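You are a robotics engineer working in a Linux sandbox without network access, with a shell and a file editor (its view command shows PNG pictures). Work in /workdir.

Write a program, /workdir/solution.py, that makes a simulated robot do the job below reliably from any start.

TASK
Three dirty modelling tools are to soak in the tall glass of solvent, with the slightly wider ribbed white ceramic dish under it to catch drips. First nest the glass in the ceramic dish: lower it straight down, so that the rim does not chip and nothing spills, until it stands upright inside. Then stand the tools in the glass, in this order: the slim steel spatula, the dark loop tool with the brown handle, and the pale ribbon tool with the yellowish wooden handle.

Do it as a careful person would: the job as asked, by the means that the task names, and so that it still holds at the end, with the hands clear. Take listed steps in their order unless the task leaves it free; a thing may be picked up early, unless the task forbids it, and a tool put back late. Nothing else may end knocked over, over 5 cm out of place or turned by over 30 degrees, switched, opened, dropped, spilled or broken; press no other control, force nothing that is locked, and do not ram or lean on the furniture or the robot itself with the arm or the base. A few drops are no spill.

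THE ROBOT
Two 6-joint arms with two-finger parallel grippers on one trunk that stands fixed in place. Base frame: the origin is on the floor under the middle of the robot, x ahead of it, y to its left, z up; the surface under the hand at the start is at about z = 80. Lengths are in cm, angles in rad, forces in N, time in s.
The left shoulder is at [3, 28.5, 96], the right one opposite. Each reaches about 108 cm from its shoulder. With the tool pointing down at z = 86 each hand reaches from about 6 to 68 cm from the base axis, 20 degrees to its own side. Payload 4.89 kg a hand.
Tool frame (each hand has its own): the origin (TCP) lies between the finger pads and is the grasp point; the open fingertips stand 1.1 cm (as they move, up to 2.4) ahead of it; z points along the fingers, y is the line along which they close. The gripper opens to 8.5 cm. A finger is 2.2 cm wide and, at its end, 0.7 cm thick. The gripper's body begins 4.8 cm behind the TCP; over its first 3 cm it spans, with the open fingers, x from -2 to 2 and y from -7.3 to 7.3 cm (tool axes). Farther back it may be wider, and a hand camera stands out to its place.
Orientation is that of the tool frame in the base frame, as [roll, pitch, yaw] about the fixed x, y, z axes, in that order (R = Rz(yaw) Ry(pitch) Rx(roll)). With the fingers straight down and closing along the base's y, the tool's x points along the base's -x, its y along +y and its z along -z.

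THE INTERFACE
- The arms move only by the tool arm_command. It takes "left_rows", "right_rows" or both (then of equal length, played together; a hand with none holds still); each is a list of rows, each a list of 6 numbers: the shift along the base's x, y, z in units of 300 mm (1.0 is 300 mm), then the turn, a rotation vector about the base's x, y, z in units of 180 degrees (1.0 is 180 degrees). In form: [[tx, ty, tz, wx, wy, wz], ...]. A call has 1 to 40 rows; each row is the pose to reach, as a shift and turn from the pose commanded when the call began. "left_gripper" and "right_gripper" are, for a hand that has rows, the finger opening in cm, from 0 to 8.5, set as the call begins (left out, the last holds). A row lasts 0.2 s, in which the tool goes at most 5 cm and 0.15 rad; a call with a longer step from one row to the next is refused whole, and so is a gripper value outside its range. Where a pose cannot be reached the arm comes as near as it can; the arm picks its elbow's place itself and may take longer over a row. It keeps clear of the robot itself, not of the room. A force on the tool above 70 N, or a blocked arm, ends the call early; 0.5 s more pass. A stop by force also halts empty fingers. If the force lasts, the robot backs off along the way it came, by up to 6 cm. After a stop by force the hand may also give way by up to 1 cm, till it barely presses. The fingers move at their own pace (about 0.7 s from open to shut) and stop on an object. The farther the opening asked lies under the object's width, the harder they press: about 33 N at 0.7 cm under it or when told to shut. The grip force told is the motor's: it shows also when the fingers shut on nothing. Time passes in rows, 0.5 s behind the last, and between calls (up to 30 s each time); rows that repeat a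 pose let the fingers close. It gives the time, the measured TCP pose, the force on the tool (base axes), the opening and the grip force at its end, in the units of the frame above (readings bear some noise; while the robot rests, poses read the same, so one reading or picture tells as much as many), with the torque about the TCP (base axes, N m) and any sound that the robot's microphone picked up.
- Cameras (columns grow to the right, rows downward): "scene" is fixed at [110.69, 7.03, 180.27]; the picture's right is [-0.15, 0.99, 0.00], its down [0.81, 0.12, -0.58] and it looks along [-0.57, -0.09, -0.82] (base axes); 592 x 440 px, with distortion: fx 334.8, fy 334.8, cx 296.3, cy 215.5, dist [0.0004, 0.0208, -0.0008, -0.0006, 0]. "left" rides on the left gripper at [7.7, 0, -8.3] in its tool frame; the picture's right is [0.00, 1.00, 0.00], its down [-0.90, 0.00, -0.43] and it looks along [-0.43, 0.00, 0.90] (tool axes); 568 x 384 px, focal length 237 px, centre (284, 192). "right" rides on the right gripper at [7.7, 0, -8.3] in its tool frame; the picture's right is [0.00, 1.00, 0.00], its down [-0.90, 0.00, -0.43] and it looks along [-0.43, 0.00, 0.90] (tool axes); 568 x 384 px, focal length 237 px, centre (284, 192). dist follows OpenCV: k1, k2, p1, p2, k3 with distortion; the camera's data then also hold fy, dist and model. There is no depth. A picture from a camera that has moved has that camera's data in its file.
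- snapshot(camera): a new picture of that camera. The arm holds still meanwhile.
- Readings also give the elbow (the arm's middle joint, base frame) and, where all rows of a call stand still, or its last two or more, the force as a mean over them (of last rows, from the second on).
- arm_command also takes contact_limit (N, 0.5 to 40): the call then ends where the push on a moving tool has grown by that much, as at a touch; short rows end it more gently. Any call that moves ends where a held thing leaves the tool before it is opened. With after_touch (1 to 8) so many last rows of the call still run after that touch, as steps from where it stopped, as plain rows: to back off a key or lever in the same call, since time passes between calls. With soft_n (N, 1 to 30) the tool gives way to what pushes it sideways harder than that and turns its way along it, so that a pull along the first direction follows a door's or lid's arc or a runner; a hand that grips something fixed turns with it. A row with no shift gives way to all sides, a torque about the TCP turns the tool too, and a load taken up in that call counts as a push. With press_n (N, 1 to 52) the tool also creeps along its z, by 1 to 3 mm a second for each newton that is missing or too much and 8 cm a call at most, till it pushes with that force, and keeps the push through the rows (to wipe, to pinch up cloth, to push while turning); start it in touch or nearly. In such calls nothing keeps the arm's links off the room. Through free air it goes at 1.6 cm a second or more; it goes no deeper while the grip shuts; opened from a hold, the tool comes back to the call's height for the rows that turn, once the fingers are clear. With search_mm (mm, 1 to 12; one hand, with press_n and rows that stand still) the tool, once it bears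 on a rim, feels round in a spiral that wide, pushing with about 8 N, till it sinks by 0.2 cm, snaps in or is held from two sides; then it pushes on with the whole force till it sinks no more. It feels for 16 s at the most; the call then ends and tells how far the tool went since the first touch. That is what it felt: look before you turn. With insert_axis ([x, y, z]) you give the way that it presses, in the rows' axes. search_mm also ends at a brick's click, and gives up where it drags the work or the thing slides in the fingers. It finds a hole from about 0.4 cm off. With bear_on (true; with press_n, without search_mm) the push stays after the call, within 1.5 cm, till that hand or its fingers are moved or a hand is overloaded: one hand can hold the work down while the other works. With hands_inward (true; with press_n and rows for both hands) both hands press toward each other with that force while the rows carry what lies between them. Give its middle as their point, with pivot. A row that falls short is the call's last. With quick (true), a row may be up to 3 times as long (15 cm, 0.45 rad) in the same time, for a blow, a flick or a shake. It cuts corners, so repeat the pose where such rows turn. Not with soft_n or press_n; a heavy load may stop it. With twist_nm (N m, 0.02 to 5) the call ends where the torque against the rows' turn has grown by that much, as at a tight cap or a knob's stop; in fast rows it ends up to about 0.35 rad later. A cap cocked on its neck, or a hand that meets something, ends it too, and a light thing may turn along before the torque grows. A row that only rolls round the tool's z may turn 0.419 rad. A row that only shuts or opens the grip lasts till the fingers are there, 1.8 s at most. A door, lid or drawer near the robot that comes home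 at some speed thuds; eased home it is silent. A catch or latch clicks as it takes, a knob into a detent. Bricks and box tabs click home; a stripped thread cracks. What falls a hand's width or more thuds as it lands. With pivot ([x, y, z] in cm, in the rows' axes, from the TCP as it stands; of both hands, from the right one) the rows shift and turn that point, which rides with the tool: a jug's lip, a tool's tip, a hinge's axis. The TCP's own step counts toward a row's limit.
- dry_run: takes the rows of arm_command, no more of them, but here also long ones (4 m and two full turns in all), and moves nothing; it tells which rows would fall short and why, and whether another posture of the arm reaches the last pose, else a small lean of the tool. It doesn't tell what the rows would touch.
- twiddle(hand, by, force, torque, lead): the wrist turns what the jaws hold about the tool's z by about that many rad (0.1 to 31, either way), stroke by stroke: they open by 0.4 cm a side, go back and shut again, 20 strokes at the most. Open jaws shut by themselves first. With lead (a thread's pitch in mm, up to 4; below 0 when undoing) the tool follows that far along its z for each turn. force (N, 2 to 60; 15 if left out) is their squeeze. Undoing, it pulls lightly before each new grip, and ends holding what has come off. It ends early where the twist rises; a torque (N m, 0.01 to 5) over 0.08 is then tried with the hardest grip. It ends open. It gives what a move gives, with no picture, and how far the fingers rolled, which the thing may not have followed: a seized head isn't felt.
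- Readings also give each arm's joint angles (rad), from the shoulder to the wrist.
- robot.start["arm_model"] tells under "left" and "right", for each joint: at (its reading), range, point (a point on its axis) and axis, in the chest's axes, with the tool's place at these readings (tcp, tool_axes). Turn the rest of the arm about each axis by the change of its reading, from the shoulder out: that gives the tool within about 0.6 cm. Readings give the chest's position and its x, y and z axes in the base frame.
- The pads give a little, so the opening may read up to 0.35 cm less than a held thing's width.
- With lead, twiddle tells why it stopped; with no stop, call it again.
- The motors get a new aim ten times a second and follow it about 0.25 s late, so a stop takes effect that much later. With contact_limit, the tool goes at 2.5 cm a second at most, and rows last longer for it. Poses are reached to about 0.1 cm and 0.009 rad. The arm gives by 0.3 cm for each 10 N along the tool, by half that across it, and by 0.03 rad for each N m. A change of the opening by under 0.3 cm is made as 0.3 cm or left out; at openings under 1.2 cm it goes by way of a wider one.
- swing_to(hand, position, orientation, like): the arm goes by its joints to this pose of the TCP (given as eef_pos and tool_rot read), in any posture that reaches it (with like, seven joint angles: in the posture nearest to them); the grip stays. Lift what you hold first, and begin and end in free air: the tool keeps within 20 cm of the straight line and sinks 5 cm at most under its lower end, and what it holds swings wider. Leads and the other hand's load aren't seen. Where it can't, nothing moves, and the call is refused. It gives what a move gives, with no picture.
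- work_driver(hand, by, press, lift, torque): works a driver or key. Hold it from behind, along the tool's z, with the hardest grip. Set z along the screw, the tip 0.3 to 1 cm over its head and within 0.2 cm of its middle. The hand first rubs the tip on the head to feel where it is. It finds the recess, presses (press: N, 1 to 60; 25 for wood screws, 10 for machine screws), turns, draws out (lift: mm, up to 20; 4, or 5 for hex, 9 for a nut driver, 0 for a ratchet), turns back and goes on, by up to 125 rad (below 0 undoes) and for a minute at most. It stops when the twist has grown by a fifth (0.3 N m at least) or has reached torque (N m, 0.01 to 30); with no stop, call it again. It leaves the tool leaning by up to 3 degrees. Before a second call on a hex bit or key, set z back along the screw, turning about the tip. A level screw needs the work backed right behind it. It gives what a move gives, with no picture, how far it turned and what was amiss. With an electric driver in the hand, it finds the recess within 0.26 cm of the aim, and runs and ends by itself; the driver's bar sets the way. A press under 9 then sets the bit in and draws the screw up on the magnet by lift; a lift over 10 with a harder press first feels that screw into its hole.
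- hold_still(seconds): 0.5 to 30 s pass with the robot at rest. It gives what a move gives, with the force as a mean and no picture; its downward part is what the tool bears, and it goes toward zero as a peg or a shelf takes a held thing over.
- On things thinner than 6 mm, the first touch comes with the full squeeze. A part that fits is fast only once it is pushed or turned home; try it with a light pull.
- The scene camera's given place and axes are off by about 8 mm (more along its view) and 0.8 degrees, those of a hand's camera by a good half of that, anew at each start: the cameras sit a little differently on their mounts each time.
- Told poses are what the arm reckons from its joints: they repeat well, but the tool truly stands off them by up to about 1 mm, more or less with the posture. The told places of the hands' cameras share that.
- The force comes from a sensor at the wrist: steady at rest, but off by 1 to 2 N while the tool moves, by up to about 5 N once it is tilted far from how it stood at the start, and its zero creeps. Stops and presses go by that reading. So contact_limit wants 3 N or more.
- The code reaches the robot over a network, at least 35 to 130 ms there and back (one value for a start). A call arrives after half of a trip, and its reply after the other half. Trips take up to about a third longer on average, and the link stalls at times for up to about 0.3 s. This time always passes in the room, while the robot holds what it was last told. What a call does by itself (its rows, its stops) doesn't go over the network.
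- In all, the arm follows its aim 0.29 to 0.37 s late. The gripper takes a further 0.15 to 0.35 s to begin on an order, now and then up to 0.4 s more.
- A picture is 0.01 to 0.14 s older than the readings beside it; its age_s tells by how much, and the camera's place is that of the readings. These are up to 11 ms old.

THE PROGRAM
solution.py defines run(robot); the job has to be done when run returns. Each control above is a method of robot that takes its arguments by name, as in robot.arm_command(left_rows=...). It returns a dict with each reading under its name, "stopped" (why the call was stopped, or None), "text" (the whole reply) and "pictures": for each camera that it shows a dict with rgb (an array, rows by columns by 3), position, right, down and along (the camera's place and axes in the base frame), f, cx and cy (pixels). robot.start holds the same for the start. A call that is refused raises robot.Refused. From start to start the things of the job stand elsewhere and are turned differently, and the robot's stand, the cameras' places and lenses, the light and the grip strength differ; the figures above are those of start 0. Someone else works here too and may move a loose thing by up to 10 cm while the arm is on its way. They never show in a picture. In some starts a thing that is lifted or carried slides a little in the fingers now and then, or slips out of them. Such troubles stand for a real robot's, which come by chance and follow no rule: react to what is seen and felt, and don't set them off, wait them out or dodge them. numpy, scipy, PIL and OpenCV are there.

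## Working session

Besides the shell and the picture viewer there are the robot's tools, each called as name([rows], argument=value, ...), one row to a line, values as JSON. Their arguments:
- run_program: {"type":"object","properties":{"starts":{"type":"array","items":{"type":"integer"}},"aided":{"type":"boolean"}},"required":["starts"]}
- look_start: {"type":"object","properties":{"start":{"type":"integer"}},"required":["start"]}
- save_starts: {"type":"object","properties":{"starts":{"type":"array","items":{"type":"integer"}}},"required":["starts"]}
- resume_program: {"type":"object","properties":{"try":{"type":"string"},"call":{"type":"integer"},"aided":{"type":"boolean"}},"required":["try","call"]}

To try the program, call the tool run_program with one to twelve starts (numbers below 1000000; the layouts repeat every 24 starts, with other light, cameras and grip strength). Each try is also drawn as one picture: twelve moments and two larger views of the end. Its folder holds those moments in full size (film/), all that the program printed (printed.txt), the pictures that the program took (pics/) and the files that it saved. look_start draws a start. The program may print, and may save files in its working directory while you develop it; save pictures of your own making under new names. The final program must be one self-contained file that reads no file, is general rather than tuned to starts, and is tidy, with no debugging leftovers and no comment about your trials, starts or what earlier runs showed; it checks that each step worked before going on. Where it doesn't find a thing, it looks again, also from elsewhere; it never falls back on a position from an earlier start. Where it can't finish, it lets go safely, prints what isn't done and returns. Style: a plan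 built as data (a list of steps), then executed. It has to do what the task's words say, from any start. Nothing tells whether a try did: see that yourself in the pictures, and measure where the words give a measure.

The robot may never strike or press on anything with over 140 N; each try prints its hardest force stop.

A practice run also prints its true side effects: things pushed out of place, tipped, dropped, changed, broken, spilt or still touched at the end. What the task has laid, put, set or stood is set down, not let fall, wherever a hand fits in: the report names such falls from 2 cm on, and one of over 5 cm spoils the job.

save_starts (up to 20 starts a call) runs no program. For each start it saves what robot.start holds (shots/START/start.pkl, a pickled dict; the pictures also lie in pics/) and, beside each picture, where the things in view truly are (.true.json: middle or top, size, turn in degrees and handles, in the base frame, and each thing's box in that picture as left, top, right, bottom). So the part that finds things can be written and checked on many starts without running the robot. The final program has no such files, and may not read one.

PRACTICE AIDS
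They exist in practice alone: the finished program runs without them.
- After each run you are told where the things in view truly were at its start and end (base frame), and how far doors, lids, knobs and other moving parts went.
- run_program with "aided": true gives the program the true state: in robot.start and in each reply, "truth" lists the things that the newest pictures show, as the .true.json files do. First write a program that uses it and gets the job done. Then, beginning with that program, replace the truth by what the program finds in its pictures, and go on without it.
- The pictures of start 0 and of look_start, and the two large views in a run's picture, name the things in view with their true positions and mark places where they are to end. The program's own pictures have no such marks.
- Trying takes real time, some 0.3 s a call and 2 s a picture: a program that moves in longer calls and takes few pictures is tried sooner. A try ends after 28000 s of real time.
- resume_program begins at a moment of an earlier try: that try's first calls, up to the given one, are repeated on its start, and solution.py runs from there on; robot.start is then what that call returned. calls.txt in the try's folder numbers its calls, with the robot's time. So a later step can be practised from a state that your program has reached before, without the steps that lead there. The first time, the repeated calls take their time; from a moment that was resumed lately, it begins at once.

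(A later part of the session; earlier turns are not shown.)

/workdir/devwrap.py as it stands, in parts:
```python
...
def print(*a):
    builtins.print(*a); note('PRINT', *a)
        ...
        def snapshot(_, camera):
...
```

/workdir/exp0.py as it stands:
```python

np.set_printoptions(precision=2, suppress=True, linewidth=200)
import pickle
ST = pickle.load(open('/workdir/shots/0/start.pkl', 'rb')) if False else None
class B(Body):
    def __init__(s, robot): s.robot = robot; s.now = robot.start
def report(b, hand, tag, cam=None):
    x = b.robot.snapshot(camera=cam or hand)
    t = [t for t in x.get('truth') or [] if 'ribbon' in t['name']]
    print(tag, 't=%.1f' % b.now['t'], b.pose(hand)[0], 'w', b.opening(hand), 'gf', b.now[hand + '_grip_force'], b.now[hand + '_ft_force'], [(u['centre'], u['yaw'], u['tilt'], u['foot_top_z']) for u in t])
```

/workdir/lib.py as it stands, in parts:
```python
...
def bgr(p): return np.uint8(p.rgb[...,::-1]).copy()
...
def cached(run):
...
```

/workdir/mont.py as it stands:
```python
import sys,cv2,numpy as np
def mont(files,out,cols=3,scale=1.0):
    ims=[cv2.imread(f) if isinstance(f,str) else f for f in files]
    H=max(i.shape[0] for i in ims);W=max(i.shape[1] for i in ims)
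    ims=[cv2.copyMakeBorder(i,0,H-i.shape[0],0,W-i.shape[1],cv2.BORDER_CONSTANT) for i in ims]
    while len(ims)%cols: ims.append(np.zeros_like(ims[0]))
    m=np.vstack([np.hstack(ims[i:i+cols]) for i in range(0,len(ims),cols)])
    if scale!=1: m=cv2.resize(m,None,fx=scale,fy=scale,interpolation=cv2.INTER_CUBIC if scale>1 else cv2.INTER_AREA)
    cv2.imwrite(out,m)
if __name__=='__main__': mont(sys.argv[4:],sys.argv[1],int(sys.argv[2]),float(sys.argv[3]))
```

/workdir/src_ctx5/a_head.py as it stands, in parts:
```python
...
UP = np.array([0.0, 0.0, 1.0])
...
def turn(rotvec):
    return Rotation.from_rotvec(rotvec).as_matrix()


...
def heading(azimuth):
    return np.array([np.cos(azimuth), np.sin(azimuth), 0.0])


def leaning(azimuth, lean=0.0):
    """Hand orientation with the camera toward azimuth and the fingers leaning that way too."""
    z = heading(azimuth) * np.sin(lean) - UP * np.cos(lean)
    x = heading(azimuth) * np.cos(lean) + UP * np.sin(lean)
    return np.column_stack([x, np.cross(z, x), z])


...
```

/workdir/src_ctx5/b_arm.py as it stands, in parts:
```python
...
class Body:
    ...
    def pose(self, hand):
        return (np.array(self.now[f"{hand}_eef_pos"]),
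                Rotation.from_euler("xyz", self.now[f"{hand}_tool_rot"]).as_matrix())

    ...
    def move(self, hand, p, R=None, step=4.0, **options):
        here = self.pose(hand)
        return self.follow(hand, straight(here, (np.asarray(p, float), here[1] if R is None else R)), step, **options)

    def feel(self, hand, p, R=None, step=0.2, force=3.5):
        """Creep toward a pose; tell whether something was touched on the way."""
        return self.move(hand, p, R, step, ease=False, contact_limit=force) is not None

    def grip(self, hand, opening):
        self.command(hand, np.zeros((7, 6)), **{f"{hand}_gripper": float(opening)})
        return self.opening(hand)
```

```bash
cd /workdir; cat t42.py; cat lib.py
```

```text
from lib import *
P,b=cached('runs/020_start54'); rim=np.array([26.6,7.0,95.7]); row=[]
for i in range(87,92):
    p=P[i]; c,s=fit_rim([p],GLASS,rim); c2,s2=fit_rim([p],GLASS,rim,True); print(i,np.round(rim_score(p,GLASS,rim),2),c,round(s,2),c2,round(s2,2))
    c=p.project(rim); k=p.f/np.linalg.norm(p.position-rim)*6
    M=np.float32([[260/(2*k),0,130-c[0]*260/(2*k)],[0,260/(2*k),130-c[1]*260/(2*k)]])
    im=cv2.warpAffine(bgr(p),M,(260,260),flags=cv2.INTER_CUBIC)
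    for q in p.project(rim+GLASS.rim_radius*SPOKES[::4]): cv2.circle(im,tuple(np.int32(M@np.r_[q,1])),1,(0,255,0),-1)
    row.append(im)
cv2.imwrite('v/a.png',np.hstack(row))
print(fit_rim(P[87:92],GLASS,rim,True))
import glob,pickle
for _f in sorted(glob.glob('/workdir/src/*.py')): exec(compile(open(_f).read(),_f,'exec'))
np.set_printoptions(precision=2,suppress=True,linewidth=170)
def load(s): return pickle.load(open(f'/workdir/shots/{s}/start.pkl','rb'))
class FakeRobot:
    class Refused(Exception): pass
    def __init__(s,st): s.start=st
def robot_balls(arms,now):
    out=[]
    for h in HANDS:
        w=now[h+'_grip_width']
        c,r=arms[h].balls(np.array(now[h+'_joint angles'])[Arm.JOINTS],np.vstack([finger_balls(w),gripper_balls(w)])); out.append(np.column_stack([c[0],r]))
    return np.vstack(out)
def loadrun(path):
    L=pickle.load(open(path+'/log.pkl','rb')); st=load(0); arms={h:Arm(st,h) for h in HANDS}; mounts={h:Camera() for h in HANDS}
    P=[]
    for e in L:
        if e['cam']=='scene': continue
        p=Picture(mounts[e['cam']],e['pic'],robot_balls(arms,e['now'])); p.hand=e['cam']; p.tag=e['tag']; p.truth={t['name']:t for t in e.get('truth') or []}; p.now=e['now']; P.append(p)
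    return P,mounts
RUNS=['runs/005_start0']+['runs/006_start%d'%i for i in range(1,9)]
def bgr(p): return np.uint8(p.rgb[...,::-1]).copy()
from mont import mont
def getrun(run):
    P,m=loadrun(run); M=pickle.load(open('mounts.pkl','rb'))
    if run not in M:
        calibrate([p for p in P if p.tag=='survey'],list(m.values())); M[run]={h:v.mount.copy() for h,v in m.items()}; pickle.dump(M,open('mounts.pkl','wb'))
    for h in m: m[h].mount[:]=M[run][h]
    balance_colours([p for p in P if p.tag=='survey'],list(m.values()))
    for p in P: p.free=p.clear_of(p.robot_balls,0.3)
    return P
def truth0(run):
    s=int(run.split('start')[1])%24; d={}
    import json
    for c in ('left','right','scene'):
        for t in json.load(open(f'shots/{s}/pics/000_{c}.true.json'))['things']: d[t['name']]=t
    return d
def topview(cloud,k=4,lo=(10,-70),hi=(120,70)):
    n=((hi[0]-lo[0])*2,(hi[1]-lo[1])*2); H=np.full(n,np.nan); ij=np.int32((cloud[:,:2]-lo)*2); ok=(ij>=0).all(1)&(ij<n).all(1)
    o=np.argsort(cloud[ok,2]); H[tuple(ij[ok][o].T)]=cloud[ok,2][o]
    return colour(H,k)
def colour(H,k):
    v=np.uint8(np.interp(np.nan_to_num(H),[79,81,85,88,112],[0,40,80,190,255])); im=cv2.applyColorMap(v,cv2.COLORMAP_TURBO); im[np.isnan(H)]=255
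    return cv2.resize(im,None,fx=k/2,fy=k/2,interpolation=cv2.INTER_NEAREST)
SURV=['runs/011_start%d'%i for i in (0,1,11,12,13,14)]
import os
def getcloud(run,P):
    f=run+'/cloud.npy'
    if not os.path.exists(f): np.save(f,surface_points([p for p in P if p.tag=='survey']))
    return np.load(f)
def getbench(run,P):
    T=truth0(run); return Bench(getcloud(run,P),[np.array(T[n]['centre']) for n in('tall glass','spirit dish')])

def true_rod(run,name):
    sg,z0,sl,half={'steel spatula':(-1,85.78,0,7.85),'dark loop tool':(1,87.0,0,5.65),'pale ribbon tool':(1,86.65,-0.105,8.0)}[name]
    t=truth0(run)[name]; u=unit(heading(np.radians(t['yaw']+(1.0 if sg>0 else 0)))*sg+UP*sl); return np.array([*t['centre'][:2],z0])-half*u,u
def showtones(v):
    s=np.exp(np.clip(v[...,0],2,7)); g=(s*(1-v[...,1]+v[...,2]))/3; return np.uint8(np.clip(np.stack([g-v[...,2]*s,g,g+v[...,1]*s],-1),0,255))
def getlog(run,which=None):
    """pictures of a devwrap run, and its bench"""
    L=pickle.load(open(run+'/log.pkl','rb')); st=load(0); arms={h:Arm(st,h) for h in HANDS}; cams={h:Camera() for h in HANDS}
    for h,m in pickle.load(open(run+'/mounts.pkl','rb')).items(): cams[h].mount[:]=m
    P=[]
    for e in L:
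        d=dict(e['pic']); d['rgb']=cv2.imdecode(d['rgb'],cv2.IMREAD_UNCHANGED)
        p=Picture(cams[e['cam']],d,robot_balls(arms,e['now'])); p.hand=e['cam']; p.tag=e['tag']; p.truth={t['name']:t for t in e.get('truth') or []}; p.now=e['now']; P.append(p)
    balance_colours([p for p in P if p.tag=='survey'],list(cams.values()))
    b=Bench.__new__(Bench); b.__dict__=pickle.load(open(run+'/bench.pkl','rb')); b.free=np.float32(b.free)
    return P,b
TOOLS={'steel spatula':SPATULA,'dark loop tool':LOOP_TOOL,'pale ribbon tool':RIBBON_TOOL}
COLL=['runs/014_start%d'%i for i in (2,3,5,9,12,14)]
def strip(p,butt,axis,length,k=20,w=2.5,m=2.5):
    side=unit(np.cross(axis,butt+axis*length/2-p.position))
    s,t=np.meshgrid(np.arange(-m,length+m,1/k),np.arange(-w,w,1/k))
    v,seen=p.sample(np.float32(p.rgb/p.camera.cast),butt+s[...,None]*axis+t[...,None]*side)
    return np.uint8(np.clip(v[...,::-1],0,255)*(0.5+0.5*seen[...,None]))
def parts_of(pics,rod,coloured=()):
    global tool_score
    keep=tool_score; out=[]
    def spy(parts,ev): out.append(np.array(ev)[:,0]); return keep(parts,ev)
    tool_score=spy
    try: s=rod_scores(pics,rod.tool,rod.butt[None],rod.axis[None],coloured)[0]
    finally: tool_score=keep
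    return round(s,2),out[0]
import copyreg
def cached(run):
    f=run+'/P.pkl'
    if not os.path.exists(f):
        P,b=getlog(run)
        pickle.dump([(dict(p.__dict__,camera=None,rgb=np.uint8(p.rgb),grey=None),p.camera.cast) for p in P],open(f,'wb'))
    P=[]
    for d,cast in pickle.load(open(f,'rb')):
        p=Picture.__new__(Picture); p.__dict__=d; p.camera=Camera(); p.camera.cast=cast; p.grey=p.rgb@np.float32([.3,.5,.2]); P.append(p)
    b=Bench.__new__(Bench); b.__dict__=pickle.load(open(run+'/bench.pkl','rb')); b.free=np.float32(b.free)
    return P,b
```

```bash
cd /workdir; cat > exp1.py <<'E'
def see(b, h):
    return [t for t in b.robot.snapshot(camera=h)['truth'] if 'ribbon' in t['name']][0]
def place(b, h, roll=0, lean=53, along=2.2, twist=0, opening=2.7):
    t = see(b, h)
    az = np.radians(t['yaw']); az += np.pi * (np.cos(az - b.az) < 0); b.az = az
    axis = heading(az); c = np.array(t['centre'])
    slope = max(0, (t['foot_top_z'][1] - t['foot_top_z'][0] - 1.15)) / 16
    g = c - axis * (8 - along) + UP * slope * (8 - along)
    R = turn(axis * np.radians(roll)) @ leaning(az + np.radians(twist), np.radians(lean))
    p = g - R @ np.array([-1.1, 0, 2.4])
    b.grip(h, opening)
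    b.move(h, p + UP * 1.5, R, step=1.0)
    b.feel(h, p - UP * 1.6, R, step=0.12)
    return b.pose(h)
def run(robot):
    b = B(robot); h = 'left'; b.az = np.radians(-42)
    b.grip(h, 2.7); b.move(h, b.pose(h)[0] + UP * 2, step=1.0)
    for kw in [dict(along=a) for a in (0.8, 1.4, 3, 4, 5, 6.5, 8)] + [dict(twist=20, opening=3.7), dict(twist=-20, opening=3.7), dict(roll=7, opening=2.1), dict(roll=-7, opening=2.1), dict(roll=12, opening=2.1), dict(roll=-12, opening=2.1)]:
        p, R = place(b, h, **kw)
        w = b.grip(h, 0.0); t = see(b, h)
        b.grip(h, 2.7); u = see(b, h)
        print(kw, 'z %.2f' % p[2], 'w', w, 'tilt', t['tilt'], 'after', u['centre'], u['yaw'], u['tilt'])
        b.move(h, p + UP * 2.0, step=1.0)
E
cat src/a_head.py src/b_arm.py exp0.py exp1.py > solution.py
```

```text
(no output)
```

resume_program(try="020_start60", call=247, aided=true)

```text
start 60: the program ran to its end; ended at 993 s after 119 calls; force stops 0; side effects: none; picture: runs/026_start60/film.png
truly, at the start (base frame, cm): tall glass middle [44.9, -7.5, 87.5], turned -141.0 degrees; spirit dish middle [30.5, 24.2, 82.3], turned 71.0 degrees; steel spatula middle [59.5, -13.8, 85.8], turned -95.0 degrees; dark loop tool middle [92.4, 9.7, 86.8], turned -69.0 degrees; pale ribbon tool middle [93.6, 1.0, 86.4], turned -43.0 degrees; clay nugget middle [66.2, -20.5, 86.0]; purple clay shaper middle [64.0, -13.6, 85.8], turned -107.0 degrees; long-nosed pliers middle [64.3, 15.8, 87.1], turned -121.0 degrees; pliers arm middle [67.5, 16.7, 87.1], turned to 0.0 degrees (shut 0.0, open 32.0); clay twist middle [73.5, -12.8, 87.2]; clay dog model middle [79.6, -4.3, 97.8], turned -67.0 degrees; bamboo board middle [73.8, 10.2, 86.0], turned -69.0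 degrees; size list middle [84.7, -22.0, 87.3], its own corners [[68.1, -16.1, 87.4], [74.8, -36.6, 87.3], [101.3, -27.9, 87.1], [94.6, -7.4, 87.3]], 100% lying open; muscle chart middle [84.9, -22.0, 87.4], its own corners [[68.2, -16.1, 87.4], [75.0, -36.6, 87.4], [101.5, -27.9, 87.2], [94.7, -7.3, 87.4]], 100% lying open; clay pellet middle [58.7, 43.2, 81.2]
truly, at the end (base frame, cm): tall glass middle [30.5, 24.4, 88.3], turned -94.0 degrees; spirit dish middle [30.5, 24.2, 82.3], turned 71.0 degrees; pale ribbon tool middle [85.4, 41.5, 80.4], turned -38.0 degrees; clay lump middle [72.1, 48.1, 81.5]; tool pot middle [91.0, 57.0, 84.9], turned -90.0 degrees; clay pellet middle [58.7, 43.2, 81.2]; thick clay roll middle [58.6, 52.0, 81.4]; magnifying glass middle [79.0, 71.0, 80.9], turned -82.0 degrees; clay coil middle [54.2, 45.8, 81.0]; aluminium tray middle [54.5, 50.5, 80.6], turned -86.0 degrees; clay coil middle [54.8, 55.7, 80.9]; clay pellet middle [49.9, 47.7, 81.2]; clay pellet middle [50.7, 54.4, 81.1]; long-nosed pliers middle [64.3, 15.8, 87.1], turned -121.0 degrees; pliers arm middle [67.5, 16.7, 87.1], turned to 0.0 degrees (shut 0.0, open 32.0); bamboo board middle [73.8, 10.2, 86.0], turned -69.0 degrees
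truly, parts that move: pliers arm turns from 0 (shut) to 32 (open) degrees: 0 at the start, 0 to 0 on the way, 0 at the end; calipers leg turns from -10 (shut) to 70 (open) degrees: 0 at the start, 0 to 0 on the way, 0 at the end
{'along': 0.8} z 82.32 w 1.35 tilt 18 after [86.2, 42.5, 80.4] -40.0 14
{'along': 1.4} z 82.31 w 1.39 tilt 14 after [86.2, 42.5, 80.4] -40.0 14
{'along': 3} z 82.32 w 1.19 tilt 32 after [86.4, 42.7, 80.4] -39.0 9
{'along': 4} z 82.30 w 1.45 tilt 9 after [86.4, 42.7, 80.4] -39.0 9
{'along': 5} z 82.32 w 1.35 tilt 9 after [86.3, 42.7, 80.4] -39.0 9
{'along': 6.5} z 82.29 w 1.29 tilt 8 after [86.3, 42.7, 80.4] -39.0 9
{'along': 8} z 82.30 w 1.19 tilt 8 after [86.3, 42.7, 80.4] -38.0 9
{'twist': 20, 'opening': 3.7} z 82.29 w 1.49 tilt 8 after [87.3, 44.2, 80.4] -20.0 14
{'twist': -20, 'opening': 3.7} z 82.26 w 0.79 tilt 82 after [85.8, 41.9, 80.4] -41.0 168
{'roll': 7, 'opening': 2.1} z 82.50 w 0.76 tilt 109 after [85.6, 41.6, 80.4] -41.0 174
{'roll': -7, 'opening': 2.1} z 82.48 w 1.45 tilt 176 after [85.6, 41.6, 80.4] -41.0 174
{'roll': 12, 'opening': 2.1} z 82.59 w 0.73 tilt 139 after [85.2, 41.2, 80.4] -43.0 174
{'roll': -12, 'opening': 2.1} z 82.59 w 0.76 tilt 136 after [85.4, 41.5, 80.4] -38.0 174
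```

```bash
cd /workdir; python - <<'E'
s=open('exp1.py').read()
s=s[:s.index('def run(robot)')]+'''def depth(b, h, t):
    p, R = b.pose(h); corner = p + R @ np.array([-1.1, 0, 2.4])
    return 'corner %.2f tool %.2f %s' % (corner[2], t['centre'][2], t['foot_top_z'])
def run(robot):
    b = B(robot); h = 'left'; b.az = np.radians(-42)
    b.grip(h, 2.7); b.move(h, b.pose(h)[0] + UP * 2, step=1.0)
    for roll, opening in (10, 2.3), (-10, 2.3), (10, 2.7), (-10, 2.7), (12, 2.3), (-12, 2.3), (8, 2.3), (-8, 2.3), (15, 2.1), (-15, 2.1), (10, 2.3), (-10, 2.3):
        p, R = place(b, h, roll=roll, opening=opening)
        w = b.grip(h, 0.0); t = see(b, h); d = depth(b, h, t)
        if 0.4 < w < 1.1:
            p, R = b.pose(h); corner = p + R @ np.array([-1.1, 0, 2.4])
            R = turn(heading(b.az) * np.radians(-roll)) @ R
            b.move(h, corner - R @ np.array([-1.1, 0, 2.4]), R, step=1.0)
            o = b.grip(h, 1.15)
            b.feel(h, b.pose(h)[0] - UP * 1.0, step=0.12)
            w2 = b.grip(h, 0.0); t2 = see(b, h); d += ' | open %.2f w2 %.2f tilt %d ' % (o, w2, t2['tilt']) + depth(b, h, t2)
        b.grip(h, 2.7); u = see(b, h)
        print(roll, opening, 'w', w, 'tilt', t['tilt'], d, '| after', u['yaw'], u['tilt'])
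        b.move(h, p + UP * 2.0, step=1.0)
'''
open('exp1.py','w').write(s)
E
cat src/a_head.py src/b_arm.py exp0.py exp1.py > solution.py
```

```text
(no output)
```

resume_program(try="020_start60", call=247, aided=true)

```text
start 60: the program ran to its end; ended at 1076 s after 155 calls; force stops 0; side effects: none; picture: runs/027_start60/film.png
truly, at the start (base frame, cm): tall glass middle [44.9, -7.5, 87.5], turned -141.0 degrees; spirit dish middle [30.5, 24.2, 82.3], turned 71.0 degrees; steel spatula middle [59.5, -13.8, 85.8], turned -95.0 degrees; dark loop tool middle [92.4, 9.7, 86.8], turned -69.0 degrees; pale ribbon tool middle [93.6, 1.0, 86.4], turned -43.0 degrees; clay nugget middle [66.2, -20.5, 86.0]; purple clay shaper middle [64.0, -13.6, 85.8], turned -107.0 degrees; long-nosed pliers middle [64.3, 15.8, 87.1], turned -121.0 degrees; pliers arm middle [67.5, 16.7, 87.1], turned to 0.0 degrees (shut 0.0, open 32.0); clay twist middle [73.5, -12.8, 87.2]; clay dog model middle [79.6, -4.3, 97.8], turned -67.0 degrees; bamboo board middle [73.8, 10.2, 86.0], turned -69.0 degrees; size list middle [84.7, -22.0, 87.3], its own corners [[68.1, -16.1, 87.4], [74.8, -36.6, 87.3], [101.3, -27.9, 87.1], [94.6, -7.4, 87.3]], 100% lying open; muscle chart middle [84.9, -22.0, 87.4], its own corners [[68.2, -16.1, 87.4], [75.0, -36.6, 87.4], [101.5, -27.9, 87.2], [94.7, -7.3, 87.4]], 100% lying open; clay pellet middle [58.7, 43.2, 81.2]
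truly, at the end (base frame, cm): tall glass middle [30.5, 24.4, 88.3], turned -94.0 degrees; spirit dish middle [30.5, 24.2, 82.3], turned 71.0 degrees; pale ribbon tool middle [86.6, 41.4, 80.4], turned 3.0 degrees; clay lump middle [72.1, 48.1, 81.5]; tool pot middle [91.0, 57.0, 84.9], turned -90.0 degrees; clay pellet middle [58.7, 43.2, 81.2]; thick clay roll middle [58.6, 52.0, 81.4]; clay coil middle [54.2, 45.8, 81.0]; magnifying glass middle [79.0, 71.0, 80.9], turned -82.0 degrees; aluminium tray middle [54.5, 50.5, 80.6], turned -86.0 degrees; clay coil middle [54.8, 55.7, 80.9]; long-nosed pliers middle [64.3, 15.8, 87.1], turned -121.0 degrees; pliers arm middle [67.5, 16.7, 87.1], turned to 0.0 degrees (shut 0.0, open 32.0); clay pellet middle [50.7, 54.4, 81.1]; bamboo board middle [73.8, 10.2, 86.0], turned -69.0 degrees; clay pellet middle [49.6, 58.2, 81.0]
truly, parts that move: pliers arm turns from 0 (shut) to 32 (open) degrees: 0 at the start, 0 to 0 on the way, 0 at the end; calipers leg turns from -10 (shut) to 70 (open) degrees: 0 at the start, 0 to 0 on the way, 0 at the end
10 2.3 w 0.96 tilt 50 corner 80.67 tool 80.80 [79.8, 81.8] | open 1.19 w2 0.00 tilt 3 corner 80.71 tool 80.70 [79.9, 81.5] | after -37.0 14
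-10 2.3 w 0.79 tilt 43 corner 80.67 tool 80.70 [79.7, 81.6] | open 1.19 w2 0.17 tilt 3 corner 80.68 tool 80.60 [79.9, 81.4] | after -34.0 14
10 2.7 w 0.92 tilt 46 corner 80.74 tool 80.70 [79.7, 81.7] | open 1.19 w2 0.00 tilt 4 corner 80.72 tool 80.70 [79.8, 81.6] | after -34.0 14
-10 2.7 w 0.79 tilt 46 corner 80.71 tool 80.70 [79.7, 81.7] | open 1.19 w2 0.17 tilt 3 corner 80.68 tool 80.70 [79.9, 81.5] | after -31.0 14
12 2.3 w 0.0 tilt 3 corner 80.82 tool 80.70 [79.8, 81.5] | after -24.0 14
-12 2.3 w 0.69 tilt 43 corner 80.75 tool 80.60 [79.7, 81.4] | open 1.16 w2 0.00 tilt 9 corner 80.65 tool 80.40 [79.8, 81.0] | after -14.0 11
8 2.3 w 0.96 tilt 46 corner 80.71 tool 80.70 [79.7, 81.7] | open 1.19 w2 0.00 tilt 4 corner 80.71 tool 80.70 [79.8, 81.6] | after -13.0 14
-8 2.3 w 0.79 tilt 52 corner 80.70 tool 80.80 [79.8, 81.8] | open 1.19 w2 0.00 tilt 10 corner 80.72 tool 80.40 [79.8, 81.0] | after -9.0 9
15 2.1 w 0.63 tilt 43 corner 80.81 tool 80.50 [79.5, 81.4] | open 1.19 w2 0.00 tilt 7 corner 80.75 tool 80.40 [79.9, 81.0] | after -8.0 14
-15 2.1 w 0.0 tilt 3 corner 80.62 tool 80.40 [79.9, 81.0] | after -3.0 14
10 2.3 w 0.92 tilt 47 corner 80.75 tool 80.70 [79.7, 81.7] | open 1.19 w2 0.00 tilt 4 corner 80.73 tool 80.60 [79.8, 81.4] | after -3.0 9
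-10 2.3 w 0.0 tilt 4 corner 80.57 tool 80.60 [79.8, 81.3] | after 3.0 14
```

```bash
cd /workdir; python - <<'E'
s=open('exp1.py').read()
s=s[:s.index('def run(robot)')]+'''def run(robot):
    b = B(robot); h = 'left'; b.az = np.radians(-42)
    b.grip(h, 2.7); b.move(h, b.pose(h)[0] + UP * 2, step=1.0)
    for twist in (-20, 20, -14, 14, -14, 14, -8, 8, -8, 8, -20, 20, -20, 20, -14, 14, -28, 28):
        p, R = place(b, h, twist=twist, opening=2.7 + 3 * abs(np.sin(np.radians(twist))))
        w = b.grip(h, 0.0); t = see(b, h); d = depth(b, h, t)
        b.grip(h, 2.7); u = see(b, h)
        print(twist, 'z %.2f' % p[2], 'w', w, 'tilt', t['tilt'], d, '| after', u['yaw'], u['tilt'])
        b.move(h, p + UP * 2.0, step=1.0)
'''
open('exp1.py','w').write(s)
E
cat src/a_head.py src/b_arm.py exp0.py exp1.py > solution.py
```

```text
(no output)
```

resume_program(try="020_start60", call=247, aided=true)

```text
start 60: the program ran to its end; ended at 1093 s after 164 calls; force stops 0; side effects: none; picture: runs/028_start60/film.png
truly, at the start (base frame, cm): tall glass middle [44.9, -7.5, 87.5], turned -141.0 degrees; spirit dish middle [30.5, 24.2, 82.3], turned 71.0 degrees; steel spatula middle [59.5, -13.8, 85.8], turned -95.0 degrees; dark loop tool middle [92.4, 9.7, 86.8], turned -69.0 degrees; pale ribbon tool middle [93.6, 1.0, 86.4], turned -43.0 degrees; clay nugget middle [66.2, -20.5, 86.0]; purple clay shaper middle [64.0, -13.6, 85.8], turned -107.0 degrees; long-nosed pliers middle [64.3, 15.8, 87.1], turned -121.0 degrees; pliers arm middle [67.5, 16.7, 87.1], turned to 0.0 degrees (shut 0.0, open 32.0); clay twist middle [73.5, -12.8, 87.2]; clay dog model middle [79.6, -4.3, 97.8], turned -67.0 degrees; bamboo board middle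 [73.8, 10.2, 86.0], turned -69.0 degrees; size list middle [84.7, -22.0, 87.3], its own corners [[68.1, -16.1, 87.4], [74.8, -36.6, 87.3], [101.3, -27.9, 87.1], [94.6, -7.4, 87.3]], 100% lying open; muscle chart middle [84.9, -22.0, 87.4], its own corners [[68.2, -16.1, 87.4], [75.0, -36.6, 87.4], [101.5, -27.9, 87.2], [94.7, -7.3, 87.4]], 100% lying open; clay pellet middle [58.7, 43.2, 81.2]
truly, at the end (base frame, cm): tall glass middle [30.5, 24.4, 88.3], turned -94.0 degrees; spirit dish middle [30.5, 24.2, 82.3], turned 71.0 degrees; pale ribbon tool middle [82.8, 38.8, 80.4], turned -36.0 degrees; clay lump middle [72.1, 48.1, 81.5]; clay pellet middle [58.7, 43.2, 81.2]; tool pot middle [91.0, 57.0, 84.9], turned -90.0 degrees; thick clay roll middle [58.6, 52.0, 81.4]; clay coil middle [54.2, 45.8, 81.0]; aluminium tray middle [54.5, 50.5, 80.6], turned -86.0 degrees; magnifying glass middle [79.0, 71.0, 80.9], turned -82.0 degrees; clay pellet middle [49.9, 47.7, 81.2]; long-nosed pliers middle [64.3, 15.8, 87.1], turned -121.0 degrees; pliers arm middle [67.5, 16.7, 87.1], turned to 0.0 degrees (shut 0.0, open 32.0); bamboo board middle [73.8, 10.2, 86.0], turned -69.0 degrees; calipers leg middle [50.0, -57.0, 80.4], turned to 0.0 degrees (shut -10.0, open 70.0); calipers middle [54.0, -59.2, 80.4], turned -84.0 degrees
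truly, parts that move: pliers arm turns from 0 (shut) to 32 (open) degrees: 0 at the start, 0 to 0 on the way, 0 at the end; calipers leg turns from -10 (shut) to 70 (open) degrees: 0 at the start, 0 to 0 on the way, 0 at the end
-20 z 82.25 w 0.79 tilt 95 corner 80.00 tool 80.60 [79.7, 81.6] | after -60.0 153
20 z 82.29 w 0.79 tilt 89 corner 80.21 tool 80.60 [79.6, 81.6] | after -41.0 151
-14 z 82.26 w 1.29 tilt 151 corner 80.01 tool 80.60 [79.8, 81.5] | after -53.0 166
14 z 82.25 w 0.79 tilt 95 corner 80.02 tool 80.70 [79.7, 81.6] | after -37.0 29
-14 z 82.27 w 1.49 tilt 14 corner 80.01 tool 80.60 [79.8, 81.5] | after -51.0 14
14 z 82.28 w 0.82 tilt 79 corner 80.01 tool 80.80 [80.0, 81.6] | after -39.0 148
-8 z 82.29 w 1.52 tilt 173 corner 80.02 tool 80.40 [79.9, 80.9] | after -44.0 174
8 z 82.30 w 1.49 tilt 175 corner 80.02 tool 80.40 [79.9, 80.9] | after -39.0 174
-8 z 82.30 w 1.52 tilt 174 corner 80.03 tool 80.40 [79.9, 80.9] | after -42.0 174
8 z 82.29 w 1.52 tilt 174 corner 80.01 tool 80.40 [79.9, 80.9] | after -38.0 174
-20 z 82.27 w 1.49 tilt 177 corner 80.03 tool 80.70 [79.9, 81.4] | after -56.0 166
20 z 82.23 w 0.79 tilt 94 corner 80.02 tool 80.70 [79.7, 81.6] | after -36.0 31
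-20 z 82.25 w 0.79 tilt 88 corner 80.02 tool 80.60 [79.6, 81.6] | after -55.0 149
20 z 82.26 w 0.79 tilt 78 corner 80.01 tool 80.90 [79.9, 81.9] | after -34.0 22
-14 z 82.28 w 1.49 tilt 13 corner 80.06 tool 80.60 [79.8, 81.5] | after -48.0 14
14 z 82.27 w 1.25 tilt 33 corner 80.02 tool 80.50 [79.7, 81.3] | after -36.0 4
-28 z 82.23 w 1.49 tilt 3 corner 80.01 tool 80.60 [79.9, 81.2] | after -64.0 9
28 z 82.23 w 1.49 tilt 11 corner 80.05 tool 80.70 [79.8, 81.7] | after -36.0 9
```

```bash
cd /workdir; sed -i 's/b.az = np.radians(-42)/b.az = np.radians(-43)/; s/for twist in (.*):/for twist in (-20, 20, 20, -20, -20, 20, 20, -20):/' exp1.py; sed -i "s/'| after', u\['yaw'\], u\['tilt'\])/t['yaw'], b.now[h + '_ft_force'], '| after', u['centre'], u['yaw'], u['tilt'])/" exp1.py; cat src/a_head.py src/b_arm.py exp0.py exp1.py > solution.py; python - <<'E'
from lib import *
P,b=cached('runs/020_start49')
for i,p in enumerate(P):
    if p.tag!='survey' and i>60: print(i,p.hand,p.tag,p.position)
E
```

```text
61 left find_tool/examine [ 87.09  23.97 105.3 ]
62 left find_tool/examine [ 79.63  10.97 109.51]
63 left pick_up [ 87.26  30.51 105.  ]
64 left pick_up [ 88.69  24.87 101.63]
65 right carry_tool [  9.94   8.26 119.36]
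66 left insert [ 31.85  27.16 117.48]
67 right insert [  9.96   8.28 119.37]
68 left stands/look_into_glass [ 10.96  13.67 110.11]
69 left stands/look_into_glass [ 27.56   1.38 110.11]
70 left stands/look_into_glass [ 43.72  13.86 110.14]
71 left stands/look_into_glass [ 35.38  32.87 110.41]
72 left stands/look_into_glass [ 12.43  26.72 110.13]
73 left find_tool/examine [ 99.27  15.85 104.79]
74 left find_tool/examine [ 87.95  15.53 105.07]
75 right find_tool/examine [ 93.85  -7.43 109.36]
76 left pick_up [ 83.65  16.22 106.37]
77 left pick_up [ 86.99  12.94 103.07]
78 right carry_tool [  0.92   3.57 117.89]
79 left insert [ 33.98  26.44 120.54]
80 right insert [  0.93   3.57 117.88]
81 left stands/look_into_glass [ 10.09  18.18 110.09]
82 left stands/look_into_glass [ 19.     3.49 110.19]
83 left stands/look_into_glass [ 39.36   6.55 110.14]
84 left stands/look_into_glass [ 41.43  27.03 110.43]
85 left stands/look_into_glass [ 22.71  34.4  110.52]
```

resume_program(try="020_start49", call=205, aided=true)

```text
start 49: the program ran to its end; ended at 782 s after 74 calls; force stops 0; side effects: clay twist was pushed out of place; picture: runs/029_start49/film.png
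truly, at the start (base frame, cm): tall glass middle [29.1, -20.2, 87.5], turned -176.0 degrees; spirit dish middle [27.1, 18.5, 82.3], turned 143.0 degrees; steel spatula middle [59.5, -8.8, 85.8], turned -95.0 degrees; dark loop tool middle [92.4, 14.7, 86.8], turned -69.0 degrees; pale ribbon tool middle [93.6, 6.0, 86.4], turned -43.0 degrees; clay nugget middle [66.2, -15.5, 86.0]; purple clay shaper middle [64.0, -8.6, 85.8], turned -107.0 degrees; long-nosed pliers middle [64.3, 20.8, 87.1], turned -121.0 degrees; pliers arm middle [67.6, 21.7, 87.1], turned to 0.0 degrees (shut 0.0, open 32.0); clay twist middle [73.5, -7.8, 87.2]
truly, at the end (base frame, cm): tall glass middle [27.2, 18.4, 88.3], turned -172.0 degrees; spirit dish middle [27.1, 18.5, 82.3], turned 143.0 degrees; pale ribbon tool middle [91.7, 4.4, 86.4], turned -75.0 degrees; clay strip middle [85.0, -1.1, 87.8]; plywood turntable middle [83.7, -0.1, 84.6], turned to -2.1 degrees (shut 0.0, open 360.0); clay crumb middle [77.9, 4.5, 86.6], turned -28.0 degrees; clay dog model middle [79.1, 0.7, 97.8], turned -69.0 degrees; bamboo board middle [74.3, 15.5, 86.0], turned -71.0 degrees; clay crumb middle [83.5, -6.6, 87.4], turned -127.0 degrees; pliers arm middle [68.3, 22.3, 87.1], turned to 0.0 degrees (shut 0.0, open 32.0); long-nosed pliers middle [65.1, 21.5, 87.1], turned -123.0 degrees; clay crumb middle [73.3, -10.6, 87.5], turned 11.0 degrees; clay twist middle [71.1, -8.7, 86.1]; brown wooden board middle [82.8, -17.0, 86.4], turned -65.0 degrees; muscle chart middle [81.4, -19.6, 87.4], its own corners [[64.5, -14.5, 87.4], [72.2, -34.6, 87.4], [98.2, -24.6, 87.2], [90.5, -4.5, 87.4]], 100% lying open; size list middle [81.1, -19.6, 87.3], its own corners [[64.2, -14.5, 87.4],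 [72.0, -34.7, 87.3], [98.0, -24.7, 87.1], [90.3, -4.6, 87.3]], 100% lying open
truly, parts that move: pliers arm turns from 0 (shut) to 32 (open) degrees: 0 at the start, 0 to 0 on the way, 0 at the end; plywood turntable turns from 0 (shut) to 360 (open) degrees: -0 at the start, -2.1 to -0 on the way, -2.1 at the end
-20 z 88.72 w 0.8 tilt 96 corner 86.68 tool 87.20 [86.3, 88.0] -58.0 [2.2, -0.8, 2.3] | after [92.6, 4.9, 86.6] -55.0 128
20 z 89.61 w 0.6 tilt 97 corner 87.46 tool 87.30 [86.4, 88.1] -39.0 [2.1, 0.0, 1.2] | after [93.6, 5.8, 86.6] -39.0 127
20 z 89.61 w 0.0 tilt 110 corner 87.76 tool 87.10 [86.1, 88.0] -28.0 [1.6, 0.7, 1.2] | after [93.8, 6.1, 86.4] -39.0 170
-20 z 88.69 w 1.52 tilt 172 corner 86.46 tool 86.60 [85.5, 87.6] -55.0 [2.4, -0.3, 5.0] | after [92.7, 5.0, 86.4] -55.0 171
-20 z 88.72 w 1.6 tilt 167 corner 86.58 tool 86.60 [85.6, 87.6] -64.0 [1.7, -1.0, 2.8] | after [92.1, 4.6, 86.4] -64.0 170
20 z 89.05 w 1.52 tilt 170 corner 86.78 tool 86.60 [85.5, 87.6] -55.0 [1.8, -0.4, 1.9] | after [92.9, 5.0, 86.4] -55.0 170
20 z 89.58 w 0.0 tilt 176 corner 87.27 tool 86.70 [86.1, 87.4] -65.0 [2.0, -0.1, 1.8] | after [92.3, 4.6, 86.4] -65.0 170
-20 z 88.70 w 1.56 tilt 176 corner 86.58 tool 86.60 [85.7, 87.5] -75.0 [1.9, -1.5, 2.9] | after [91.7, 4.4, 86.4] -75.0 170
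```

```bash
cd /workdir; ls runs | tail -5; python - <<'E'
from lib import *
P,b=cached('runs/020_start49')
cv2.imwrite('v/a.png',np.vstack([np.hstack([bgr(P[73]),bgr(P[74])]),np.hstack([bgr(P[76]),bgr(P[77])])]))
E
```

```text
025_start49
026_start60
027_start60
028_start60
029_start49
```

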